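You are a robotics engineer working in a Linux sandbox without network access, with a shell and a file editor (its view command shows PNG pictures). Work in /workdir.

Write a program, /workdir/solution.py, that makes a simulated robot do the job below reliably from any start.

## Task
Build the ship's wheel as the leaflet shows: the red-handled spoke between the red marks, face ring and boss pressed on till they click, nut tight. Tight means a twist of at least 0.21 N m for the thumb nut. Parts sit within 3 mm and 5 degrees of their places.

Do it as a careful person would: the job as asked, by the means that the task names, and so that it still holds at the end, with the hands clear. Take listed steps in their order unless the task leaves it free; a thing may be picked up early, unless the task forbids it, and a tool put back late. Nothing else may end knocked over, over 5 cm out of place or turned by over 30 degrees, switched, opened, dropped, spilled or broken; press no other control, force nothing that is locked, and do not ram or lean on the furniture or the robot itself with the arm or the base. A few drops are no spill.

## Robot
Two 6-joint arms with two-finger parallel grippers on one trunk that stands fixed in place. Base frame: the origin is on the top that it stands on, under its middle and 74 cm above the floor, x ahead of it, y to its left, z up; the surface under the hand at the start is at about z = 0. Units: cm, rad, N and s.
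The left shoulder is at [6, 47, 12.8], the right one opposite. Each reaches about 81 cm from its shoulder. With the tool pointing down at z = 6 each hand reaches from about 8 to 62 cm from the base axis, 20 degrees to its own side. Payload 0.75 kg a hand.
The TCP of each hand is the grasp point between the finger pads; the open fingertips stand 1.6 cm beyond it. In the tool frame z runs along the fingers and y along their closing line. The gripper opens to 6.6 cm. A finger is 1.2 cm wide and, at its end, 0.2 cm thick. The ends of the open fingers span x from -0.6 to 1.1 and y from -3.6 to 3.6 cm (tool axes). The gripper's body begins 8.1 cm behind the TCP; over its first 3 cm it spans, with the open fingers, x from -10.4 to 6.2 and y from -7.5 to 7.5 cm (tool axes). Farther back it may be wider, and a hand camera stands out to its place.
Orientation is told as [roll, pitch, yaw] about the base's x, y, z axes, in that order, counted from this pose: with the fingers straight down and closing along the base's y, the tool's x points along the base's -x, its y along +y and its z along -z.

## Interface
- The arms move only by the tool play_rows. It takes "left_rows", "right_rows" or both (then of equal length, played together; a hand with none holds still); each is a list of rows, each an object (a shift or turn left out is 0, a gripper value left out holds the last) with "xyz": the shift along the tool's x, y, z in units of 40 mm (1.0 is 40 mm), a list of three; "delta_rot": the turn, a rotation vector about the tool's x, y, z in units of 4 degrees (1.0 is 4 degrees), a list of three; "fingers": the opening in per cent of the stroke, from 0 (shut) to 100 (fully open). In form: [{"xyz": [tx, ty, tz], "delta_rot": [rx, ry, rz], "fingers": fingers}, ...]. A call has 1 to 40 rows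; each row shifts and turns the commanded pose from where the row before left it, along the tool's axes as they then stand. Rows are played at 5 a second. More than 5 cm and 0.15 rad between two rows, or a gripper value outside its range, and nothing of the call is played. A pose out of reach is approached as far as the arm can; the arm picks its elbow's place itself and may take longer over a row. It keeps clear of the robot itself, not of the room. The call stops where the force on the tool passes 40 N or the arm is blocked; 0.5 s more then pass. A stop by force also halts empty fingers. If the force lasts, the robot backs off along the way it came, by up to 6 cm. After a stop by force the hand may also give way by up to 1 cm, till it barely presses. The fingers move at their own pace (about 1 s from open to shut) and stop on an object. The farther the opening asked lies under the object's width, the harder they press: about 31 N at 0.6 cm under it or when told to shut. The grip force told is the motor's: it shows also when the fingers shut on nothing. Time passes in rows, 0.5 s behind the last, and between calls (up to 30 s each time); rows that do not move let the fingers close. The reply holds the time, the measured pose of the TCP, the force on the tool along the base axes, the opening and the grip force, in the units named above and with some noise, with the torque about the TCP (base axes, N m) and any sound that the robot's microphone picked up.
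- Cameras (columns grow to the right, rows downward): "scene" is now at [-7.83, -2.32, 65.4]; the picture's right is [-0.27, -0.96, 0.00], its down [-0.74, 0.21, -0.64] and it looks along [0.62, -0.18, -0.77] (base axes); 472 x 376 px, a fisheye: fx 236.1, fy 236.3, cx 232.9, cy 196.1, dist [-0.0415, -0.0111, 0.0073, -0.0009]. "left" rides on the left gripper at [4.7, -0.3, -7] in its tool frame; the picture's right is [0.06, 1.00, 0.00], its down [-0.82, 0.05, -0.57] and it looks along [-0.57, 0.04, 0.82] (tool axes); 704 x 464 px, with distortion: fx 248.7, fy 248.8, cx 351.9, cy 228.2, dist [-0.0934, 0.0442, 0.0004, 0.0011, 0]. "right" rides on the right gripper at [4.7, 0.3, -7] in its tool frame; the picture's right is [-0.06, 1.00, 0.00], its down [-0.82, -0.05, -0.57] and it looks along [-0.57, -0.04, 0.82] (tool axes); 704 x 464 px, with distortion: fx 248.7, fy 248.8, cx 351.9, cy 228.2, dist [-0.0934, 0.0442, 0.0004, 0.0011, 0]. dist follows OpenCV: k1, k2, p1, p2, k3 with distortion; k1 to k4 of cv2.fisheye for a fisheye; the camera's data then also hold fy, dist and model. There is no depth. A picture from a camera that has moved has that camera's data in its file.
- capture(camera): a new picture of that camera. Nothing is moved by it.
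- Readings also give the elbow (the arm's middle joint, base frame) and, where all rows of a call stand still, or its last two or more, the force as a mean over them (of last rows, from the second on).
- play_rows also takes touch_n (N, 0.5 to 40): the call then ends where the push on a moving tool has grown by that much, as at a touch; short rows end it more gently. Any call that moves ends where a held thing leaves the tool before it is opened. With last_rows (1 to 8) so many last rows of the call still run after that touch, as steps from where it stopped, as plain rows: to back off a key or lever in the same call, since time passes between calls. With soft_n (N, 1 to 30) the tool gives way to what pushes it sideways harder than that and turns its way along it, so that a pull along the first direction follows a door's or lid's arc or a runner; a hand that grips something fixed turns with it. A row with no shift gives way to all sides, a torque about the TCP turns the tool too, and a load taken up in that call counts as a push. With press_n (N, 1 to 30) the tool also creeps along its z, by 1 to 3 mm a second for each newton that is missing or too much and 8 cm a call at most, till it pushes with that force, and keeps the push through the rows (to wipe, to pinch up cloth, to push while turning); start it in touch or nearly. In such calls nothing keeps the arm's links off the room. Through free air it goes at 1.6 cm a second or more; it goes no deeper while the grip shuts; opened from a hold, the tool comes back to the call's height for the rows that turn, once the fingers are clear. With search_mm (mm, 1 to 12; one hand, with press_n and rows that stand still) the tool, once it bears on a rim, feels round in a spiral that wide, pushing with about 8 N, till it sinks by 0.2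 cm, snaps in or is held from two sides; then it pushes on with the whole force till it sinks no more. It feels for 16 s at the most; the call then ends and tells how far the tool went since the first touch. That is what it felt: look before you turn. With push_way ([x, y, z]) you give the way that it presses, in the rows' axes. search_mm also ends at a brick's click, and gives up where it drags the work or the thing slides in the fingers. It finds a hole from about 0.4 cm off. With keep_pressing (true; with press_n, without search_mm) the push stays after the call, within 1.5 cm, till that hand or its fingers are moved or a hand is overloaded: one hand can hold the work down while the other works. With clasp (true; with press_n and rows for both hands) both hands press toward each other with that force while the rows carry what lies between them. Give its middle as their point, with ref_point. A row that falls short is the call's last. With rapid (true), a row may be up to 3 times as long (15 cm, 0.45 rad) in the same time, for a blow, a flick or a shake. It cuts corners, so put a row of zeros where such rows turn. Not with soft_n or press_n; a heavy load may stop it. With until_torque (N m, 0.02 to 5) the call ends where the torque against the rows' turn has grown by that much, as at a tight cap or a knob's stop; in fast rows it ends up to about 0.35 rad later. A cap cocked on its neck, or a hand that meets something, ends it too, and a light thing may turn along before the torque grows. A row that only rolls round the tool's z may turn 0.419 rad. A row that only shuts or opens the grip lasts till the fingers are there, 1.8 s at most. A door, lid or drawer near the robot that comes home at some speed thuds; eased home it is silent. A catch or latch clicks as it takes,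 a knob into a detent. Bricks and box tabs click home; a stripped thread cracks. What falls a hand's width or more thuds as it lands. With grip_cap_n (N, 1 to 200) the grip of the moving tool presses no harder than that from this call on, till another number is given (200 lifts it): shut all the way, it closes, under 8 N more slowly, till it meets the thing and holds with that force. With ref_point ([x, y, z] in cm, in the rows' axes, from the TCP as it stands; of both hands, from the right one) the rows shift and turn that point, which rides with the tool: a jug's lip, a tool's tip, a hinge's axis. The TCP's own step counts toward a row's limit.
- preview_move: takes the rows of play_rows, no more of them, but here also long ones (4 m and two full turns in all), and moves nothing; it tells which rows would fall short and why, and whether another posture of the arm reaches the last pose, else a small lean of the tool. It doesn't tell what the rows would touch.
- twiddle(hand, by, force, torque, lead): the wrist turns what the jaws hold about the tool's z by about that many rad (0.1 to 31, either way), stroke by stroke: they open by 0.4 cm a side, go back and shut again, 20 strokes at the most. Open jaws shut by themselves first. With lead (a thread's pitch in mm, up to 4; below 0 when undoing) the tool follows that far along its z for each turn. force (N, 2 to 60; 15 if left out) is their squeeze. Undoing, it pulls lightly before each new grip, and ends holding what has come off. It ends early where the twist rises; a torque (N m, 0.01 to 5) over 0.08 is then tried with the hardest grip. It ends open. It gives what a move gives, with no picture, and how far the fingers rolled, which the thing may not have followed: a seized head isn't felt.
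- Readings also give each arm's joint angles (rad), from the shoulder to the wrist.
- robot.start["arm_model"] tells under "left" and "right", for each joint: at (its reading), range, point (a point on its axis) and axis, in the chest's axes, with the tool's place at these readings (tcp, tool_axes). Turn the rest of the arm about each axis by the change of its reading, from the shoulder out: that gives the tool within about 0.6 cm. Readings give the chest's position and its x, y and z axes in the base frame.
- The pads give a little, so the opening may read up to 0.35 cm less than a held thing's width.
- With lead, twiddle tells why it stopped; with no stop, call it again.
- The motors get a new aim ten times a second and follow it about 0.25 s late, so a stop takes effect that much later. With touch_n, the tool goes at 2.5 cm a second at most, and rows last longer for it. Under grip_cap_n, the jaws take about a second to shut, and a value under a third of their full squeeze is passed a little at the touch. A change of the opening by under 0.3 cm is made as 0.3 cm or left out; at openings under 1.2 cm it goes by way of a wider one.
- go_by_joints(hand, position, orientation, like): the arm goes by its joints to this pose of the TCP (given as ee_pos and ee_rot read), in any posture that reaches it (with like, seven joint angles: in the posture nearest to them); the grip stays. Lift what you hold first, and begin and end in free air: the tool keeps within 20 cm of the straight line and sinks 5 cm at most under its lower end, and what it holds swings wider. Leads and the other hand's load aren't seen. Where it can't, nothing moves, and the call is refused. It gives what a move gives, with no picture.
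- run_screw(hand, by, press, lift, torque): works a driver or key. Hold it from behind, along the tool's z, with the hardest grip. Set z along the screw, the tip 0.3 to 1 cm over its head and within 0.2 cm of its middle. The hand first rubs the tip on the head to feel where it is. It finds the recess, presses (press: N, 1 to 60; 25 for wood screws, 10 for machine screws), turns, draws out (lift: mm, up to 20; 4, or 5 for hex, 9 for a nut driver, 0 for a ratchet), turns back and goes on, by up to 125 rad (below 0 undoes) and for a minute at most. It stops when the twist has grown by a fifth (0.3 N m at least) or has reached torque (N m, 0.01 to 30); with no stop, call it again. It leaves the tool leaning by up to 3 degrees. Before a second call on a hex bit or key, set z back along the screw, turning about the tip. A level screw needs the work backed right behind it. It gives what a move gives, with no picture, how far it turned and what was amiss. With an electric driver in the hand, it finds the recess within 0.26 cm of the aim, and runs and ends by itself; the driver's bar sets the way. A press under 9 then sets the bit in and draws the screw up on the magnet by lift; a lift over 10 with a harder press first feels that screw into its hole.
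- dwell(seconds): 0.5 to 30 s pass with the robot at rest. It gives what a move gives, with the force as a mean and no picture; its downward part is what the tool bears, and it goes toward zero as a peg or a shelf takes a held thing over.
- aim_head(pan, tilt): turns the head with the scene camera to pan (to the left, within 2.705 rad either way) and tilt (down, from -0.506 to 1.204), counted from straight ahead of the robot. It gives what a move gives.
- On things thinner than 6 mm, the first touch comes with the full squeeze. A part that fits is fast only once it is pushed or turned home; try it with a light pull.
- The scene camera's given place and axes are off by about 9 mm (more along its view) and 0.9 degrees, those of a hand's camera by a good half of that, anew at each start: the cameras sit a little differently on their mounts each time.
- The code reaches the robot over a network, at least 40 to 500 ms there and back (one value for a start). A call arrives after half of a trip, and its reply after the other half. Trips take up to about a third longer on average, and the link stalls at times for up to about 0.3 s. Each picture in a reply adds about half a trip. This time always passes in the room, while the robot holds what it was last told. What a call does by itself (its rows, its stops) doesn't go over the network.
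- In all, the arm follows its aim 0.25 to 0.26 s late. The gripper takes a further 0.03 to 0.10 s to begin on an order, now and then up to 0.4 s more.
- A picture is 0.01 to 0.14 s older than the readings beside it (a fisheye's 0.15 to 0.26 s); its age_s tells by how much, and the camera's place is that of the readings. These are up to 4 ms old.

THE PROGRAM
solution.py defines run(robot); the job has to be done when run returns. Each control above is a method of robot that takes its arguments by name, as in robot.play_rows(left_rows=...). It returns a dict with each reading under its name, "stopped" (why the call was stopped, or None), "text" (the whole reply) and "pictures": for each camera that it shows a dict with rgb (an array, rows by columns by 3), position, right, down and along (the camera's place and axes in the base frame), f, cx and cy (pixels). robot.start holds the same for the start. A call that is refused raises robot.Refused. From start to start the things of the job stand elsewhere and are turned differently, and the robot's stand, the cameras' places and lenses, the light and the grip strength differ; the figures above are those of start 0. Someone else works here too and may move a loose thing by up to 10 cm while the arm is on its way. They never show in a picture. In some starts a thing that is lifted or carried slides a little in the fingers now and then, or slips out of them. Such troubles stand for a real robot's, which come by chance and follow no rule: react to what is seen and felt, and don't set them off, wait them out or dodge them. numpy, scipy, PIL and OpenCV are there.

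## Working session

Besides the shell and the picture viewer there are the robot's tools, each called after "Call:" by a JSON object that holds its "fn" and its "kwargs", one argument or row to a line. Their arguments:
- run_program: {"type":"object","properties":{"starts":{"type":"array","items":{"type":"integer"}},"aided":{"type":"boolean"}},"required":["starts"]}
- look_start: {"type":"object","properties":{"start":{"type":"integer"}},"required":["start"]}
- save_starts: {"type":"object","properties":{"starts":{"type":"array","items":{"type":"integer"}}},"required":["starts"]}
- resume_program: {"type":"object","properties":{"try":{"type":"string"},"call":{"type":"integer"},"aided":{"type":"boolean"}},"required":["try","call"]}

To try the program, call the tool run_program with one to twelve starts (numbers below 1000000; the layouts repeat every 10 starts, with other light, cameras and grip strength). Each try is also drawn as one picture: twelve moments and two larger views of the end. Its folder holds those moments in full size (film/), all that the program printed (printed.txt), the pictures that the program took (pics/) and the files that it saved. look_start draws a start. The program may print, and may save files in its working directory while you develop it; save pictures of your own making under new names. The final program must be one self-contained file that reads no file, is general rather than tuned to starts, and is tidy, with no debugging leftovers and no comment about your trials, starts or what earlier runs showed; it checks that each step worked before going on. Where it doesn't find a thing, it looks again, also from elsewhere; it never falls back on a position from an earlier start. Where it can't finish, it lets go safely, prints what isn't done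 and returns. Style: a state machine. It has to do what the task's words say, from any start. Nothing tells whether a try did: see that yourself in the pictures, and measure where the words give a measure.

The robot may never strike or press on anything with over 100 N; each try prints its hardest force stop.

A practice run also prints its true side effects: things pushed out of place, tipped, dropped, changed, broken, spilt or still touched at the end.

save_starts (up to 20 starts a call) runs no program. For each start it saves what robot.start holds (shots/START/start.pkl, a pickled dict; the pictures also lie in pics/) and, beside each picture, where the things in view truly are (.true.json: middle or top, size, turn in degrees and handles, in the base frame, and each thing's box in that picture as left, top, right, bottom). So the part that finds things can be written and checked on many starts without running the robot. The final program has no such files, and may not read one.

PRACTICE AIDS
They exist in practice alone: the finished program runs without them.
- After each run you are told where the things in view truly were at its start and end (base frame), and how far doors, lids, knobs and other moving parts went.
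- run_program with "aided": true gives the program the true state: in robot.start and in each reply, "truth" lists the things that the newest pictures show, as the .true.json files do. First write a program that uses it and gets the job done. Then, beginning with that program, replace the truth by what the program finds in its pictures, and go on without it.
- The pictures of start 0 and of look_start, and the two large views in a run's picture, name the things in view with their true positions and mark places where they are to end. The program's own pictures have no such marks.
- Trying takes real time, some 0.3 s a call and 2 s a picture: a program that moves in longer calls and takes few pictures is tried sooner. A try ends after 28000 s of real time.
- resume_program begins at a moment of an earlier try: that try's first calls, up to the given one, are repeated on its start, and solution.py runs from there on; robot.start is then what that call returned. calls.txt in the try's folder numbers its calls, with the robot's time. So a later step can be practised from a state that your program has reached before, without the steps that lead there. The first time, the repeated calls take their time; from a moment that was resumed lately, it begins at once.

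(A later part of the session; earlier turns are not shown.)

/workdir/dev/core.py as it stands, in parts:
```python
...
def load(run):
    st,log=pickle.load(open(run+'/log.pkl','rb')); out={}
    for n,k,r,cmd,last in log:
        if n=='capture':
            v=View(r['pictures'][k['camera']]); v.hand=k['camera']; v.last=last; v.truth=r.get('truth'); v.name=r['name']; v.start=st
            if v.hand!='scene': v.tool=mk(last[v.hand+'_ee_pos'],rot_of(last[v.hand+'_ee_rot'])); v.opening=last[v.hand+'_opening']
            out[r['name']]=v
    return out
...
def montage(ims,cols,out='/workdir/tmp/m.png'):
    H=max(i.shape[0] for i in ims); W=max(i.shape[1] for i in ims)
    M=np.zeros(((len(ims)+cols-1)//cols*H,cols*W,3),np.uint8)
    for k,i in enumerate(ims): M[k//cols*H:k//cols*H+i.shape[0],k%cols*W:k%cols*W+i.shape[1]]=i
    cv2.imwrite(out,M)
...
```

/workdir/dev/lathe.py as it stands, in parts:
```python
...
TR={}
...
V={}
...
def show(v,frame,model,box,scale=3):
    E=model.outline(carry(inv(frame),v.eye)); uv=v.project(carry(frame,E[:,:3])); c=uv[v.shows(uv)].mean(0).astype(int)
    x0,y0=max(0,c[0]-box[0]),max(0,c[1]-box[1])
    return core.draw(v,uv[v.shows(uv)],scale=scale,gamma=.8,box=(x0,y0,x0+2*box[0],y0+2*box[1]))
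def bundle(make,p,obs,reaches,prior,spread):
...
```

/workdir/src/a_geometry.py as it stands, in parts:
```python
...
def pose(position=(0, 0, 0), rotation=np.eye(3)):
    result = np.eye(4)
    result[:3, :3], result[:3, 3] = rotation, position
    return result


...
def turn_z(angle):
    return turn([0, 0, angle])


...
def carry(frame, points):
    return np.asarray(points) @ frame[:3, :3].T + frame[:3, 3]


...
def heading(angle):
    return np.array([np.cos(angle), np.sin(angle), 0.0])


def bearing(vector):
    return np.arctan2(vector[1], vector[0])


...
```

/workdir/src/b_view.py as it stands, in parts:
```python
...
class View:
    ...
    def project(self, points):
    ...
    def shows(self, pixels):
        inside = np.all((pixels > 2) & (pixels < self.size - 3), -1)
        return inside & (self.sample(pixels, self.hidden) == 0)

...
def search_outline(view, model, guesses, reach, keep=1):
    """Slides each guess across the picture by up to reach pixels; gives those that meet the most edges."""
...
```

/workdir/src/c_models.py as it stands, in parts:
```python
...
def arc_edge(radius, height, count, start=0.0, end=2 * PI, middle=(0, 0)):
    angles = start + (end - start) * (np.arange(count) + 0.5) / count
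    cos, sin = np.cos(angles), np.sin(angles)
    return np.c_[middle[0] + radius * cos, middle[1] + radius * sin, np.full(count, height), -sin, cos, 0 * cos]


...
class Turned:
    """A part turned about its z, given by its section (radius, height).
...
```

```bash
cd /workdir; cat dev/core.py dev/models.py dev/ffit.py dev/e4.py dev/kerr2.py dev/mont.py
```

```text
import numpy as np, cv2, pickle, time
from scipy.spatial.transform import Rotation as Rot
np.set_printoptions(precision=3, suppress=True, linewidth=200)
R0 = np.diag([-1.0, 1.0, -1.0])
def rot_of(rpy): return Rot.from_euler('xyz', rpy).as_matrix() @ R0
def rpy_of(R): return Rot.from_matrix(R @ R0).as_euler('xyz')
def mk(p=(0,0,0),R=np.eye(3)):
    T=np.eye(4); T[:3,:3]=R; T[:3,3]=p; return T
def rv(v): return cv2.Rodrigues(np.array(v,float))[0]
def rz(a): return rv([0,0,a])
def logr(R): return Rot.from_matrix(R).as_rotvec()
inv=np.linalg.inv
def ap(T,P): return P@T[:3,:3].T+T[:3,3]
def unit(v): return v/np.maximum(np.linalg.norm(v,axis=-1,keepdims=True),1e-9)
def step(x): return mk(x[:3],rv(x[3:6]))
class View:
    def __init__(s,pic):
        s.rgb=pic['rgb']; s.h,s.w=s.rgb.shape[:2]
        s.f=np.array([pic['f'],pic['fy']]); s.c=np.array([pic['cx'],pic['cy']]); s.k=np.array(pic['dist']); s.fish=pic['model']=='fisheye'
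        s.T=mk(pic['position'],Rot.from_matrix(np.array([pic['right'],pic['down'],pic['along']]).T).as_matrix())
        s.img=cv2.GaussianBlur(s.rgb.astype(np.float32),(0,0),0.7)
    def project(s,P):
        xy=P[...,:2]/np.maximum(P[...,2:],0.05); k=s.k
        r2=np.minimum((xy**2).sum(-1,keepdims=True),1e3)
        if s.fish:
            r=np.sqrt(r2)+1e-9; t=np.arctan(r); t2=t*t
            d=xy*t*(1+t2*(k[0]+t2*(k[1]+t2*(k[2]+t2*k[3]))))/r
        else:
            x,y=xy[...,:1],xy[...,1:]
            d=xy*(1+r2*(k[0]+r2*(k[1]+r2*k[4])))+np.concatenate([2*k[2]*x*y+k[3]*(r2+2*x*x),k[2]*(r2+2*y*y)+2*k[3]*x*y],-1)
        return d*s.f+s.c
    def rays(s,uv):
        uv=np.asarray(uv,float); K=np.array([[s.f[0],0,s.c[0]],[0,s.f[1],s.c[1]],[0,0,1]])
        if s.fish: xy=cv2.fisheye.undistortPoints(uv.reshape(-1,1,2),K,s.k)
        else: xy=cv2.undistortPointsIter(uv.reshape(-1,1,2),K,s.k,None,None,(3,30,1e-7))
        xy=xy.reshape(uv.shape)
        return unit(np.concatenate([xy,np.ones(uv.shape[:-1]+(1,))],-1))
    def sample(s,uv,img=None):
        sh=uv.shape[:-1]; m=uv.reshape(sh[0],-1,2).astype(np.float32)
        o=cv2.remap(s.img if img is None else img,m,None,cv2.INTER_LINEAR,borderMode=cv2.BORDER_REPLICATE)
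        return o.reshape(sh+o.shape[2:])
    def inside(s,uv,m=3):
        return (uv[...,0]>m)&(uv[...,0]<s.w-1-m)&(uv[...,1]>m)&(uv[...,1]<s.h-1-m)
    def normals(s,P,N):
        """image place and unit normal; N = [tangent, outward]"""
        uv=s.project(P); t=unit(s.project(P+0.01*N)-uv)
        return uv,np.stack([t[:,1],-t[:,0]],-1)
    def edges(s,uv,n,reach,pol=None):
        S=np.arange(-reach-1.5,reach+1.6,0.5); t=np.stack([-n[:,1],n[:,0]],-1)
        pts=uv[:,None,None]+S[None,:,None,None]*n[:,None,None]+np.array([-1.2,0,1.2])[None,None,:,None]*t[:,None,None]
        c=s.sample(pts).mean(2)
        g=(c[:,3:-1]-c[:,1:-3]+c[:,4:]-c[:,:-4])/3; m=c[:,2:-2].mean(-1); S=S[2:-2]
        G=np.sqrt((g*g).mean(-1)+3*g.var(-1))
        if pol is not None:
            d=(g*pol[:,None]).sum(-1); G=np.where(d<0,0,G)
        peak=(G[:,1:-1]>=G[:,2:])&(G[:,1:-1]>G[:,:-2])
        rel=G/(m+30)
        sc=np.where(peak,np.sqrt(rel[:,1:-1]),0)*np.exp(-0.5*(S[1:-1]/reach)**2*1.5)
        i=sc.argmax(1)+1; a=np.arange(len(uv))
        l,c0,r=G[a,i-1],G[a,i],G[a,i+1]
        off=S[i]+0.5*np.clip(0.5*(l-r)/np.minimum(l-2*c0+r,-1e-6),-.5,.5)
        return off,np.where(sc.max(1)>0,rel[a,i],0)
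def load(run):
    st,log=pickle.load(open(run+'/log.pkl','rb')); out={}
    for n,k,r,cmd,last in log:
        if n=='capture':
            v=View(r['pictures'][k['camera']]); v.hand=k['camera']; v.last=last; v.truth=r.get('truth'); v.name=r['name']; v.start=st
            if v.hand!='scene': v.tool=mk(last[v.hand+'_ee_pos'],rot_of(last[v.hand+'_ee_rot'])); v.opening=last[v.hand+'_opening']
            out[r['name']]=v
    return out
def draw(v,uv,w=None,scale=2,gamma=0.7,box=None):
    im=cv2.resize((255*(v.rgb[...,::-1]/255.)**gamma).astype(np.uint8),None,fx=scale,fy=scale,interpolation=cv2.INTER_CUBIC)
    for i,p in enumerate(uv):
        if not np.all(np.abs(p)<3000): continue
        col=(0,255,0) if w is None or w[i]>0.3 else (255,0,255)
        cv2.circle(im,tuple((((p+0.5)*scale-0.5)*16).astype(int)),12,col,-1,cv2.LINE_AA,4)
    if box is not None: im=im[box[1]*scale:box[3]*scale,box[0]*scale:box[2]*scale]
    return im
def montage(ims,cols,out='/workdir/tmp/m.png'):
    H=max(i.shape[0] for i in ims); W=max(i.shape[1] for i in ims)
    M=np.zeros(((len(ims)+cols-1)//cols*H,cols*W,3),np.uint8)
    for k,i in enumerate(ims): M[k//cols*H:k//cols*H+i.shape[0],k%cols*W:k%cols*W+i.shape[1]]=i
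    cv2.imwrite(out,M)
def nominal_mount(h):
    s,c=np.sin(0.6127),np.cos(0.6127)
    return mk(R=rz(-0.0602 if h=='left' else 0.0602))@mk([4.75,0,-7.027],np.array([[0,-c,-s],[1,0,0],[0,-s,c]]))
from core import *
def seg(a,b,n):
    t=(np.arange(n)+1.0)/(n+1); a=np.array(a,float); b=np.array(b,float)
    return np.c_[a+t[:,None]*(b-a),np.tile(unit(b-a),(n,1))]
def arc(R,z,a0,a1,n,c=(0,0)):
    t=a0+(a1-a0)*(np.arange(n)+0.5)/n; sg=np.sign(a1-a0)
    return np.c_[c[0]+R*np.cos(t),c[1]+R*np.sin(t),np.full(n,z),-np.sin(t)*sg,np.cos(t)*sg,0*t]
def turned(E,a): return np.c_[E[:,:3]@rz(a).T,E[:,3:]@rz(a).T]
Q=np.pi/4
class Wheel:
    Ro,Ri,zt,zf,w,Rh,Rp,zb,Rpin,rpin,zpin,rs,zs=9.4,7.28,3.5,2.3,0.63,2.93,1.175,1.4,8.35,0.28,4.35,0.385,6.2
    def __init__(g):
        E=[]
        for R in (g.Ro,g.Ri):
            d=np.arcsin((g.w+0.15)/R); E+=[arc(R,g.zt,d,Q-d,12),arc(R,g.zf,-0.04,0.04,2)]
        E+=[arc(g.Ri,g.zb,0,Q,10),arc(g.Rh,g.zb,0,Q,4),arc(g.Rh,g.zt,Q/2-.1,Q/2+.1,3),arc(g.Rh,g.zf,-.15,.15,3),arc(g.Rp,g.zt+.05,0,Q,3)]
        for s in (g.w,-g.w):
            E+=[seg((g.Ri,s,g.zt),(g.Ro,s,g.zt),7),seg((g.Ri,s,g.zf),(g.Ro,s,g.zf),4),seg((1.6,s,g.zt),(g.Rh-.1,s,g.zt),4)]
        g.E=np.vstack([turned(np.vstack(E),k*Q) for k in range(8)])
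        x,y=np.meshgrid(*[np.arange(-500,501)*0.02]*2,indexing='ij')
        r=np.hypot(x,y); a=np.arctan2(y,x); lat=np.abs(r*np.sin((a+Q/2)%Q-Q/2)); e=0.03
        h=np.where(((r>g.Ri+e)&(r<g.Ro-e))|(r<g.Rh-e),np.where((lat<g.w+e)&(r>g.Rp-e),g.zf,g.zt),0)
        b=(a+Q/2)%(2*Q)-Q
        h=np.where(np.hypot(r*np.cos(b)-g.Rpin,r*np.sin(b))<g.rpin-e,g.zpin-.1,h)
        g.H=np.where(r<g.rs-e,g.zs-.1,h).astype(np.float32)
        g.pins=[g.Rpin*np.array([np.cos(Q/2+k*2*Q),np.sin(Q/2+k*2*Q)]) for k in range(4)]
    def edges(g,eye):
        E=[g.E]
        for c,r,z0,z1 in [(c,g.rpin,g.zt,g.zpin) for c in g.pins]+[(np.zeros(2),g.rs,g.zt+.05,g.zs)]:
            d=eye[:2]-c; a=np.arctan2(d[1],d[0]); b=np.arccos(min(1,r/np.linalg.norm(d)))
            for s in (1,-1):
                x=c+r*np.array([np.cos(a+s*b),np.sin(a+s*b)]); E.append(seg((*x,z0),(*x,z1),4))
            E.append(arc(r,z0,a-.9,a+.9,3,c))
        E=np.vstack(E); P=E[:,:3]; d=eye-P; d=d/d[:,2:]; t=np.linspace(0.15,2,24)**1.0; t=np.r_[t,np.linspace(2.2,4.5,12)]
        S=P[:,None]+t[None,:,None]*d[:,None]; i=np.clip(S[...,:2]/0.02+500.5,0,1000).astype(int)
        return E[~(g.H[i[...,0],i[...,1]]>S[...,2]).any(1)]
def jac(v,X,P,n):
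    C=ap(X,P); uv=v.project(C)
    G=np.stack([((v.project(C+e*1e-3)-uv)*n).sum(1)/1e-3 for e in np.eye(3)],1)@X[:3,:3]
    return uv,np.c_[G,np.cross(P,G)]
def refine(v,X,model,reaches=(8,6,4,3,2,2),full=False):
    for reach in reaches:
        E=model.edges(inv(X)[:3,3]); P=E[:,:3]
        uv,n=v.normals(ap(X,P),E[:,3:6]@X[:3,:3].T)
        ok=v.inside(uv)&(v.sample(uv,v.mask)==0); P,uv,n=P[ok],uv[ok],n[ok]
        off,st=v.edges(uv,n,reach); t=uv+off[:,None]*n; w0=np.minimum(st/0.08,1)*(st>0.02)
        for it in range(4):
            uv,J=jac(v,X,P,n); r=((uv-t)*n).sum(1)
            w=w0/(1+(r/(reach*0.3))**2)**2
            X=X@step(-np.linalg.solve(J.T@(J*w[:,None])+1e-3*np.eye(6),J.T@(w*r)))
    if full: return X,P,t,n,w,J,r
    return X,np.mean((np.abs(r)<0.7)&(w0>0))
from models import *
from scipy.optimize import least_squares
cams=[]
for i in range(20):
    s=pickle.load(open(f'/workdir/shots/{i}/start.pkl','rb'))
    for h in ('left','right'):
        v=View(s['pictures'][h]); v.opening=s[h+'_opening']; v.tool=mk(s[h+'_ee_pos'],rot_of(s[h+'_ee_rot']))
        c=dict(n=(i,h),M=nominal_mount(h),vs=[v],x=np.zeros(6))
        if i in (8,10):
            V=load(f'/workdir/runs/005_start{i}'); c['vs']=[V[f'f_{h}_{f}'] for f in (100,75,50,30,15)]
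        cams.append(c)
for h in ('left','right'):
    pass#[c['M'] for c in cams if c['n'][1]==h]; print(h,np.mean(Ms,0).round(4),np.std(Ms,0).max())
def finger(p,o):
    xa,xb,ya,t,za,xc,yc,xd,yd=p; E=[]
    for s in (1,-1):
        A=(xa,s*(o+ya),za); B=(xb,s*(o+ya),za); A2=(xa,s*(o+ya+t),za)
        for a,b,n in ((A,B,6),(B,(xc,s*(o+yc),-5.),24),((xd,s*(o+yd),-1.5),A2,20)):
            E.append(seg(a,b,n) if s>0 else seg(b,a,n))
    return np.vstack(E)
p=np.array([.6,-.6,0,.2,1.6,-.7,0.1,1.5,1.6])
def tool_in_cam(c,x=None): 
    x=c['x'] if x is None else x
    M=c['M'].copy(); M[:3,3]+=x[:3]; M[:3,:3]=rv(x[3:])@M[:3,:3]; return inv(M)
def score(v,X,E):
    uv,n=v.normals(ap(X,E[:,:3]),E[:,3:]@X[:3,:3].T)
    if not hasattr(v,'L'): v.L=cv2.GaussianBlur(np.clip(v.img.max(2),50,120),(0,0),2)
    return (v.sample(uv+3*n,v.L)-v.sample(uv-3*n,v.L)).mean()

HE={(10,'left'):[.312,-.21,.655,-.477,-.365,.049],(10,'right'):[-.348,-.127,-.312,0,-.078,.053],(8,'left'):[-.224,-.508,-.743,.391,.055,.04],(8,'right'):[-.809,-.156,-.042,0,-.274,0]}
he=[c for c in cams if c['n'] in HE]
for c in he: c['x']=np.array(HE[c['n']])*np.r_[1,1,1,[np.pi/180]*3]; c['x0']=c['x'].copy()
def fit(cs,p,reaches,fixp=False):
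  for reach in reaches:
    obs=[]
    for c in cs:
        for v in c['vs']:
            X=tool_in_cam(c); E=finger(p,v.opening/2); uv,n=v.normals(ap(X,E[:,:3]),E[:,3:]@X[:3,:3].T)
            off,st=v.edges(uv,n,reach,np.ones((len(uv),3))*SG); obs.append((c,v,uv+off[:,None]*n,n,np.minimum(st/0.15,1)*v.inside(uv)))
    N=len(cs)*6+len(p); idx={id(c):len(p)+6*i for i,c in enumerate(cs)}
    for it in range(3):
        A=np.zeros((N,N)); b=np.zeros(N); A[:len(p),:len(p)]=np.eye(len(p))*(1e9 if fixp else 1); A[4,4]+=1e9
        for c,v,t,n,w0 in obs:
            f=lambda p,x:((v.project(ap(tool_in_cam(c,x),finger(p,v.opening/2)[:,:3]))-t)*n).sum(1)
            r=f(p,c['x']); J=np.zeros((len(r),N)); k=idx[id(c)]
            if not fixp: J[:,:len(p)]=np.array([(f(p+e*1e-4,c['x'])-r)/1e-4 for e in np.eye(len(p))]).T
            J[:,k:k+6]=np.array([(f(p,c['x']+e*1e-5)-r)/1e-5 for e in np.eye(6)]).T
            w=w0/(1+(r/(reach*.3))**2)**2; A+=J.T@(J*w[:,None]); b+=J.T@(w*r); c['q']=np.mean(np.abs(r)<.7)
        for c in cs:
            k=idx[id(c)]; sg=np.array([.05,.05,.2,.003,.003,.003]) if 'x0' in c else np.array([.5,.5,.5,.007,.007,.007])
            A[k:k+6,k:k+6]+=np.diag(1/sg**2); b[k:k+6]+=(c['x']-c.get('x0',0))/sg**2
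        d=-np.linalg.solve(A,b); p=p+d[:len(p)]
        for c in cs: c['x']=c['x']+d[idx[id(c)]:idx[id(c)]+6]
  return p
v=he[0]['vs'][0]; SG=np.sign(score(v,tool_in_cam(he[0]),finger(p,3.3))); print(SG)
p=fit(he,p,(20,15,10,6,4,3,2)); print(p,[(c['q'],c['x']-c['x0']) for c in he])
for c in cams:
    if c in [] or 'x0' in c: continue
    v=c['vs'][0]; E=finger(p,3.3)[::2]; g=np.arange(-1.2,1.21,0.15)
    c['x']=max((np.array([x,y,z,0,0,0]) for x in g for y in g for z in g[::2]),key=lambda x:SG*score(v,tool_in_cam(c,x),E))
    fit([c],p,(6,4),True)
p=fit(cams,p,(4,3,2)); print(p,[(c['q'],c['x']-c['x0']) for c in he])
X=np.array([c['x'] for c in cams]); print(X.mean(0),X.std(0),np.abs(X).max(0),[c['q'].round(2) for c in cams])
montage([draw(v,v.project(ap(tool_in_cam(c),finger(p,v.opening/2)[:,:3])),scale=2,box=(150,140,560,400)) for c in he[:2] for v in c['vs'][:4:3]],2)
def run(robot):
    d=Dev(robot)
    T={t['name']:t for t in robot.start['truth']}
    def go(h,p,R):
        d.call('go_by_joints',hand=h,position=list(p),orientation=rpy_of(R).tolist()); d.call('dwell',seconds=0.8)
    def view(h,name,target,yaw,tilt,dist,ang=0.4):
        R=Rot.from_euler('z',yaw).as_matrix()@Rot.from_euler('y',tilt).as_matrix()@R0
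        cam=np.array(target)-dist*R@np.array([-np.sin(ang),0,np.cos(ang)])
        p=cam-R@np.array([4.7,0,-7]); p[2]=max(p[2],7.2+3*abs(tilt))
        try: go(h,p+[0,0,8],R); go(h,p+[0,0,0.5],R)
        except robot.Refused as e:
            print('refused',name,e); return
        d.shot(h,name)
    go('left',[30,30,22],R0); go('right',[30,-30,22],R0)
    for h in ('left','right'):
        for f in (30,100):
            d.call('play_rows',**{h+'_rows':[{'fingers':f}]*6}); d.shot(h,f'f_{h}_{f}')
    S=T['red handled spoke']['centre']
    for i,(y,t,r) in enumerate(((0,.3,20),(0,0.3,12),(1.57,.3,13),(1.57,0,13),(-1.57,.3,13),(.8,.2,13),(-2.9,.2,13))):
        view('left',f's_{i}',S,y,t,r)
    for i,(y,t,r) in enumerate(((0,.3,22),(0,0,15),(1.57,.3,18),(-1.57,0,16),(.8,-.5,18),(-.8,-.5,18))):
        view('right',f'r_{i}',T['face ring']['centre'],y,t,r)
    for n,k in (('thumb nut','n'),('red boss','b'),('hub plate','p')):
        for i,(y,t,r) in enumerate(((0,.3,11),(1.,0,11),(0,-.6,12))):
            view('right',f'{k}_{i}',T[n]['centre'],y,t,r,0.5)
    d.save()
from models import *
from scipy.optimize import least_squares
exec(open('kin.py').read().split('def mk')[0])
for (run,h),(D,am,ch) in pickle.load(open('/workdir/tmp/kerr.pkl','rb')).items():
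    C=Chain(am,np.array(ch)); D=[d for d in D if d["q"]>0.6 and d["n"] not in ("w_right_1a","w_right_1b")]
    for d in D: d['tool']=d['T']@inv(nominal_mount(h)); d['qq']=C.inverse(d['tool'],np.array(d['j'])[C.LIVE]); d['M']=inv(d['tool'])@d['T']
    M=D[0]['M']
    def res(x):
        o=[]
        for d in D:
            Tt=C.forward(d['qq']+x[:6]); Wt=d['W']@step(np.r_[x[12:15],0,0,x[15]]); X=d['X'].copy()
            Tm=Wt@inv(X); Tm[:3,3]=Wt[:3,3]+(Tm[:3,3]-Wt[:3,3]-[0,0,3.5])*(1+x[16])+[0,0,3.5]
            Tm=Tm@inv(mk(M[:3,3]+x[6:9],rv(x[9:12])@M[:3,:3]))
            o.append(np.r_[Tm[:3,3]-Tt[:3,3],np.degrees(logr(Tm[:3,:3]@Tt[:3,:3].T))])
        return np.array(o)
    f=lambda x: np.r_[(res(x)/[.1,.1,.1,.3,.3,.3]).ravel(),x[:6]/0.1,x[6:9]/0.4,x[9:12]/0.01,x[12:15]/0.05,x[15]/0.005,x[16]/0.02]
    x=least_squares(f,np.zeros(17),loss='cauchy',f_scale=2).x
    print(run,h,'dq deg',np.degrees(x[:6]),'mount',x[6:9],np.degrees(x[9:12]),x[12:]); print(' rms',res(x).std(0))
    if 0:
        for d,r0,r in zip(D,res(x*0),res(x)): print(d['n'][-2:],d['qq'].round(2),r.round(2))
import sys, cv2, numpy as np
out, cols, scale = sys.argv[1], int(sys.argv[2]), float(sys.argv[3])
ims=[]
for f in sys.argv[4:]:
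    im=cv2.imread(f); im=cv2.resize(im,None,fx=scale,fy=scale,interpolation=cv2.INTER_CUBIC if scale>1 else cv2.INTER_AREA)
    cv2.putText(im,f.split('/')[-1],(3,12),0,0.45,(255,0,255),1)
    ims.append(im)
H=max(i.shape[0] for i in ims); W=max(i.shape[1] for i in ims)
rows=(len(ims)+cols-1)//cols
M=np.zeros((rows*H,cols*W,3),np.uint8)
for k,i in enumerate(ims): M[k//cols*H:k//cols*H+i.shape[0],k%cols*W:k%cols*W+i.shape[1]]=i
cv2.imwrite(out,M)
```

View /workdir/start0/pics/000_scene.png

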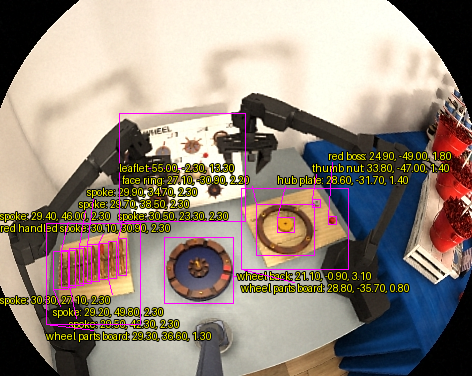

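```bash
cd /workdir/runs/006_start10; python3 /workdir/dev/mont.py /workdir/tmp/m.png 3 0.75 r_0.png r_1.png r_2.png r_3.png n_0.png n_1.png b_0.png b_2.png p_0.png; python3 -c "
import pickle
st,log=pickle.load(open('log.pkl','rb'))
for t in st['truth']:
    if 'spoke' not in t['name']: print(t)
"
```

```text
{'name': 'wheel back', 'centre': [21.1, -0.9, 3.1], 'size': [20.0, 20.0, 6.2], 'yaw': 152.0, 'tilt': 0, 'foot_top_z': [0.0, 6.2]}
{'name': 'hub plate', 'centre': [28.6, -31.7, 1.4], 'size': [5.6, 5.3, 1.0], 'yaw': -88.0, 'tilt': 0, 'foot_top_z': [0.9, 1.9]}
{'name': 'face ring', 'centre': [27.1, -30.9, 2.2], 'size': [18.8, 18.8, 1.2], 'yaw': 16.0, 'tilt': 0, 'foot_top_z': [1.6, 2.8]}
{'name': 'thumb nut', 'centre': [33.8, -47.0, 1.4], 'size': [3.0, 3.0, 1.0], 'yaw': -88.0, 'tilt': 0, 'foot_top_z': [0.9, 1.9]}
{'name': 'red boss', 'centre': [24.9, -49.0, 1.8], 'size': [2.6, 2.6, 1.7], 'yaw': 179.0, 'tilt': 0, 'foot_top_z': [0.9, 2.6]}
{'name': 'leaflet', 'centre': [55.0, -2.3, 13.3], 'size': [42.0, 19.3, 26.5], 'yaw': -91.0, 'tilt': 0, 'foot_top_z': [0.0, 26.5]}
{'name': 'wheel parts board', 'centre': [29.3, 36.6, 1.3], 'size': [31.0, 24.0, 2.5], 'yaw': -87.0, 'tilt': 0, 'foot_top_z': [0.0, 2.5]}
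{'name': 'wheel parts board', 'centre': [28.8, -35.7, 0.8], 'size': [31.0, 24.0, 1.6], 'yaw': -88.0, 'tilt': 0, 'foot_top_z': [0.0, 1.6]}
```

View /workdir/tmp/m.png

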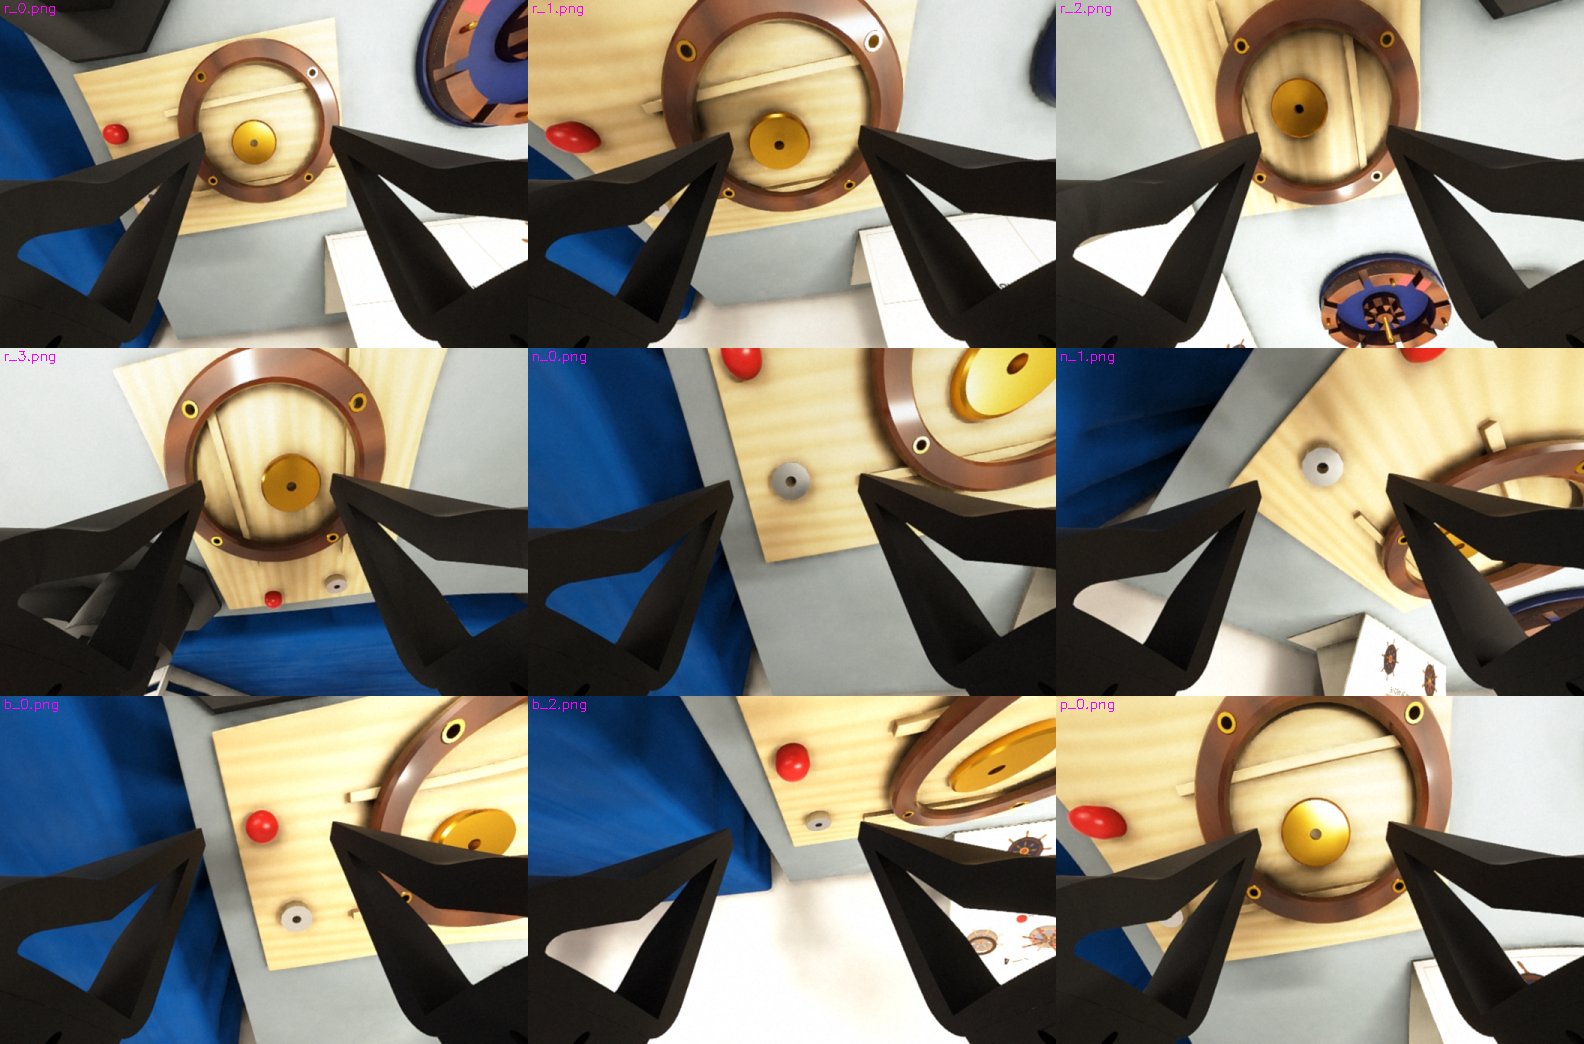

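```bash
cd /workdir/runs/006_start10; cat > /tmp/z.py <<'E'
import sys; sys.path.insert(0,'/workdir/dev')
from lathe import *
def crop(n,P,half,scale):
    v=V[n]; c=v.project(np.array(P,float)).astype(int); im=np.pad(v.rgb,((200,200),(200,200),(0,0)))
    return cv2.resize(im[c[1]+200-half:c[1]+200+half,c[0]+200-half:c[0]+200+half,::-1],None,fx=scale,fy=scale,interpolation=cv2.INTER_CUBIC)
ims=[crop(n,TR['thumb nut'][0]['centre'],40,4) for n in ('n_0','n_1','n_2','b_0')]
ims+=[crop(n,TR['red boss'][0]['centre'],40,4) for n in ('b_0','b_1','b_2','n_2')]
ims+=[crop(n,TR['hub plate'][0]['centre'],80,2) for n in ('p_0','p_1','p_2','r_5')]
core.montage(ims,4)
E
python3 /tmp/z.py
```

```text
(no output)
```

View /workdir/tmp/m.png

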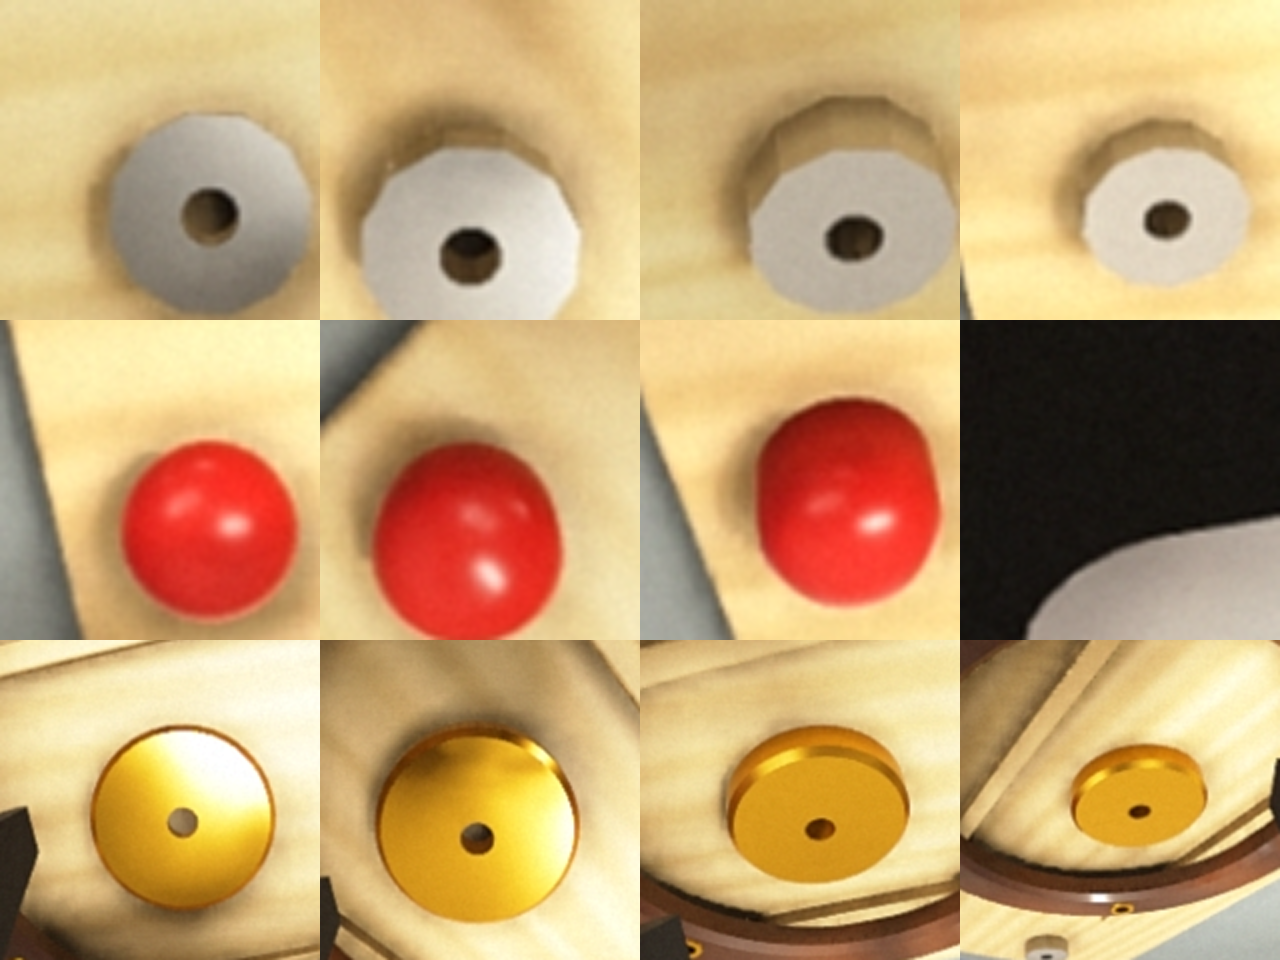

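```bash
cd /workdir; cat > dev/lathe2.py <<'E'
from lathe import *
def observe(m,name,z0,names,yaws=(0,),reach=24):
    obs=[]
    for n in names:
        v=V[n]; t=TR[name][0]; c=np.array([*t['centre'][:2],z0])
        if not v.shows(v.project(c[None]))[0] and name!='face ring': continue
        g=search_outline(v,m,[pose(c,turn_z(y)) for y in yaws],reach)[0]; g=pose(g[:3,3],turn_z(bearing(g[:3,0]))); obs.append([v,g,g])
    return obs
ims=[]
SP=[.5,.5,1.,.02,.02,.001]
def rep(obs,m,box,k=4,scale=3):
    print([carry(o[1],[0,0,0]).round(2).tolist() for o in obs]); ims.extend(show(o[0],o[1],m,box,scale) for o in obs[:k])
def nut(p): 
    r,h,b=p; return Turned([(b,0),(r,0),(r,h),(b,h)],[(r,0),(r,h),(b,h),(b,0)],0.12)
p=[1.475,1,.43]; obs=observe(nut(p),'thumb nut',.9,['n_0','n_1','n_2','b_0','b_1','b_2'])
p=bundle(nut,p,obs,(4,3,2,2,2),[1e-4,.1,.1],SP); rep(obs,nut(p),(50,50))
def plate(p):
    r,h,b,rc,hc=p; return Turned([(b,0),(r,0),(r,hc),(rc,h),(b,h)],[(r,0),(r,hc),(rc,h),(b,h),(b,0)],0.15)
p=[2.8,1,.43,2.6,.8]; obs=observe(plate(p),'hub plate',.9,['p_0','p_1','p_2','r_5','r_1','r_2','r_3','n_0'])
p=bundle(plate,p,obs,(4,3,2,2,2),[1e-4,.1,.1,.1,.1],SP); rep(obs,plate(p),(50,50))
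def boss(p):
    sec=[(0,0),(1.3,0),(1.3,p[0]),(p[1],p[2]),(p[3],p[4]),(p[5],p[6]),(0,p[7])]; return Turned(sec,[(1.3,0)],0.12,True)
p=[.9,1.15,1.25,.85,1.5,.45,1.65,1.7]; obs=observe(boss(p),'red boss',.9,['b_0','b_1','b_2','n_0','p_0','r_1','r_0'])
p=bundle(boss,p,obs,(4,3,2,2,2),[.2,.1,.01,.1,.01,.1,.01,.01],SP); rep(obs,boss(p),(50,50))
core.montage(ims,4)
ims=[]
def ring(p):
    ro,ri,h,co,ci,hc,R,e0,e1,eh=p
    ey=[arc_edge(r,eh,10,middle=R*heading(k*PI/2)) for k in range(4) for r in (e0,e1)]
    return Turned([(ri,0),(ro,0),(ro,hc),(co,h),(ci,h),(ri,hc)],[(ro,0),(ri,0),(ro,hc),(ri,hc),(co,h),(ci,h)],0.6,False,ey)
p=[9.4,7.2,1.2,9.15,7.45,.95,8.35,.3,.52,1.22]
for y in np.radians([16,38.5,61,83.5]):
    obs=observe(ring(p),'face ring',1.6,['r_0','r_1','r_2','r_3','r_4','r_5','p_0','p_1'],(y,),14)
    q=bundle(ring,p,obs,(5,4,3,2,2,2),[1e-4,.2,.1,.2,.2,.2,.2,.1,.1,.1],[.5,.5,1,.02,.02,.03])
    if abs(y-np.radians(38.5))<.01: rep(obs,ring(q),(190,150),4,2)
core.montage(ims,2,'/workdir/tmp/m2.png')
E
cd dev; export OMP_NUM_THREADS=1 OPENBLAS_NUM_THREADS=1; python3 lathe2.py
```

```text
[1.475 1.002 0.402] [0.93 0.82 0.95 0.9  0.97 0.98]
[[34.61, -46.38, 1.05], [34.63, -46.33, 1.03], [34.6, -46.45, 1.07], [34.58, -46.38, 1.09], [34.58, -46.38, 1.15], [34.59, -46.42, 1.01]]
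[2.8   1.004 0.446 2.61  0.777] [0.84 0.87 0.58 0.89 0.83 0.82 0.81 0.92]
[[29.24, -31.16, 1.02], [29.25, -31.14, 1.02], [28.93, -31.34, 1.23], [29.2, -31.37, 0.9], [29.24, -31.2, 0.95], [29.19, -31.13, 0.99], [29.15, -31.23, 0.92], [29.28, -31.1, 1.06]]
[0.981 1.161 1.25  0.865 1.5   0.45  1.65  1.7  ] [1.   1.   1.   0.91 0.95 1.  ]
[[25.72, -48.45, 1.15], [25.76, -48.34, 0.81], [25.85, -48.47, 0.78], [25.63, -48.83, 0.72], [25.67, -48.83, 0.73], [25.6, -48.9, 0.49]]
[9.4   7.122 0.856 9.195 7.502 0.629 8.255 0.251 0.495 1.172] [0.6  0.41 0.57 0.34 0.36 0.36 0.25 0.35]
[9.4   7.261 1.045 9.338 7.612 0.926 8.372 0.321 0.565 1.248] [0.89 0.87 0.93 0.29 0.49 0.44 0.41 0.81]
[[27.6, -30.33, 2.07], [27.58, -30.35, 1.89], [27.62, -30.34, 1.93], [27.43, -30.08, 1.29], [27.44, -30.63, 1.84], [27.54, -30.3, 1.53], [27.77, -30.42, 1.76], [27.65, -30.39, 1.9]]
[9.4   7.289 1.213 9.332 7.606 1.047 8.477 0.276 0.522 1.238] [0.68 0.28 0.75 0.28 0.25 0.34 0.35 0.22]
[9.4   7.255 1.129 9.256 7.563 0.872 8.441 0.333 0.534 1.259] [0.72 0.78 0.77 0.25 0.53 0.41 0.29 0.75]
```

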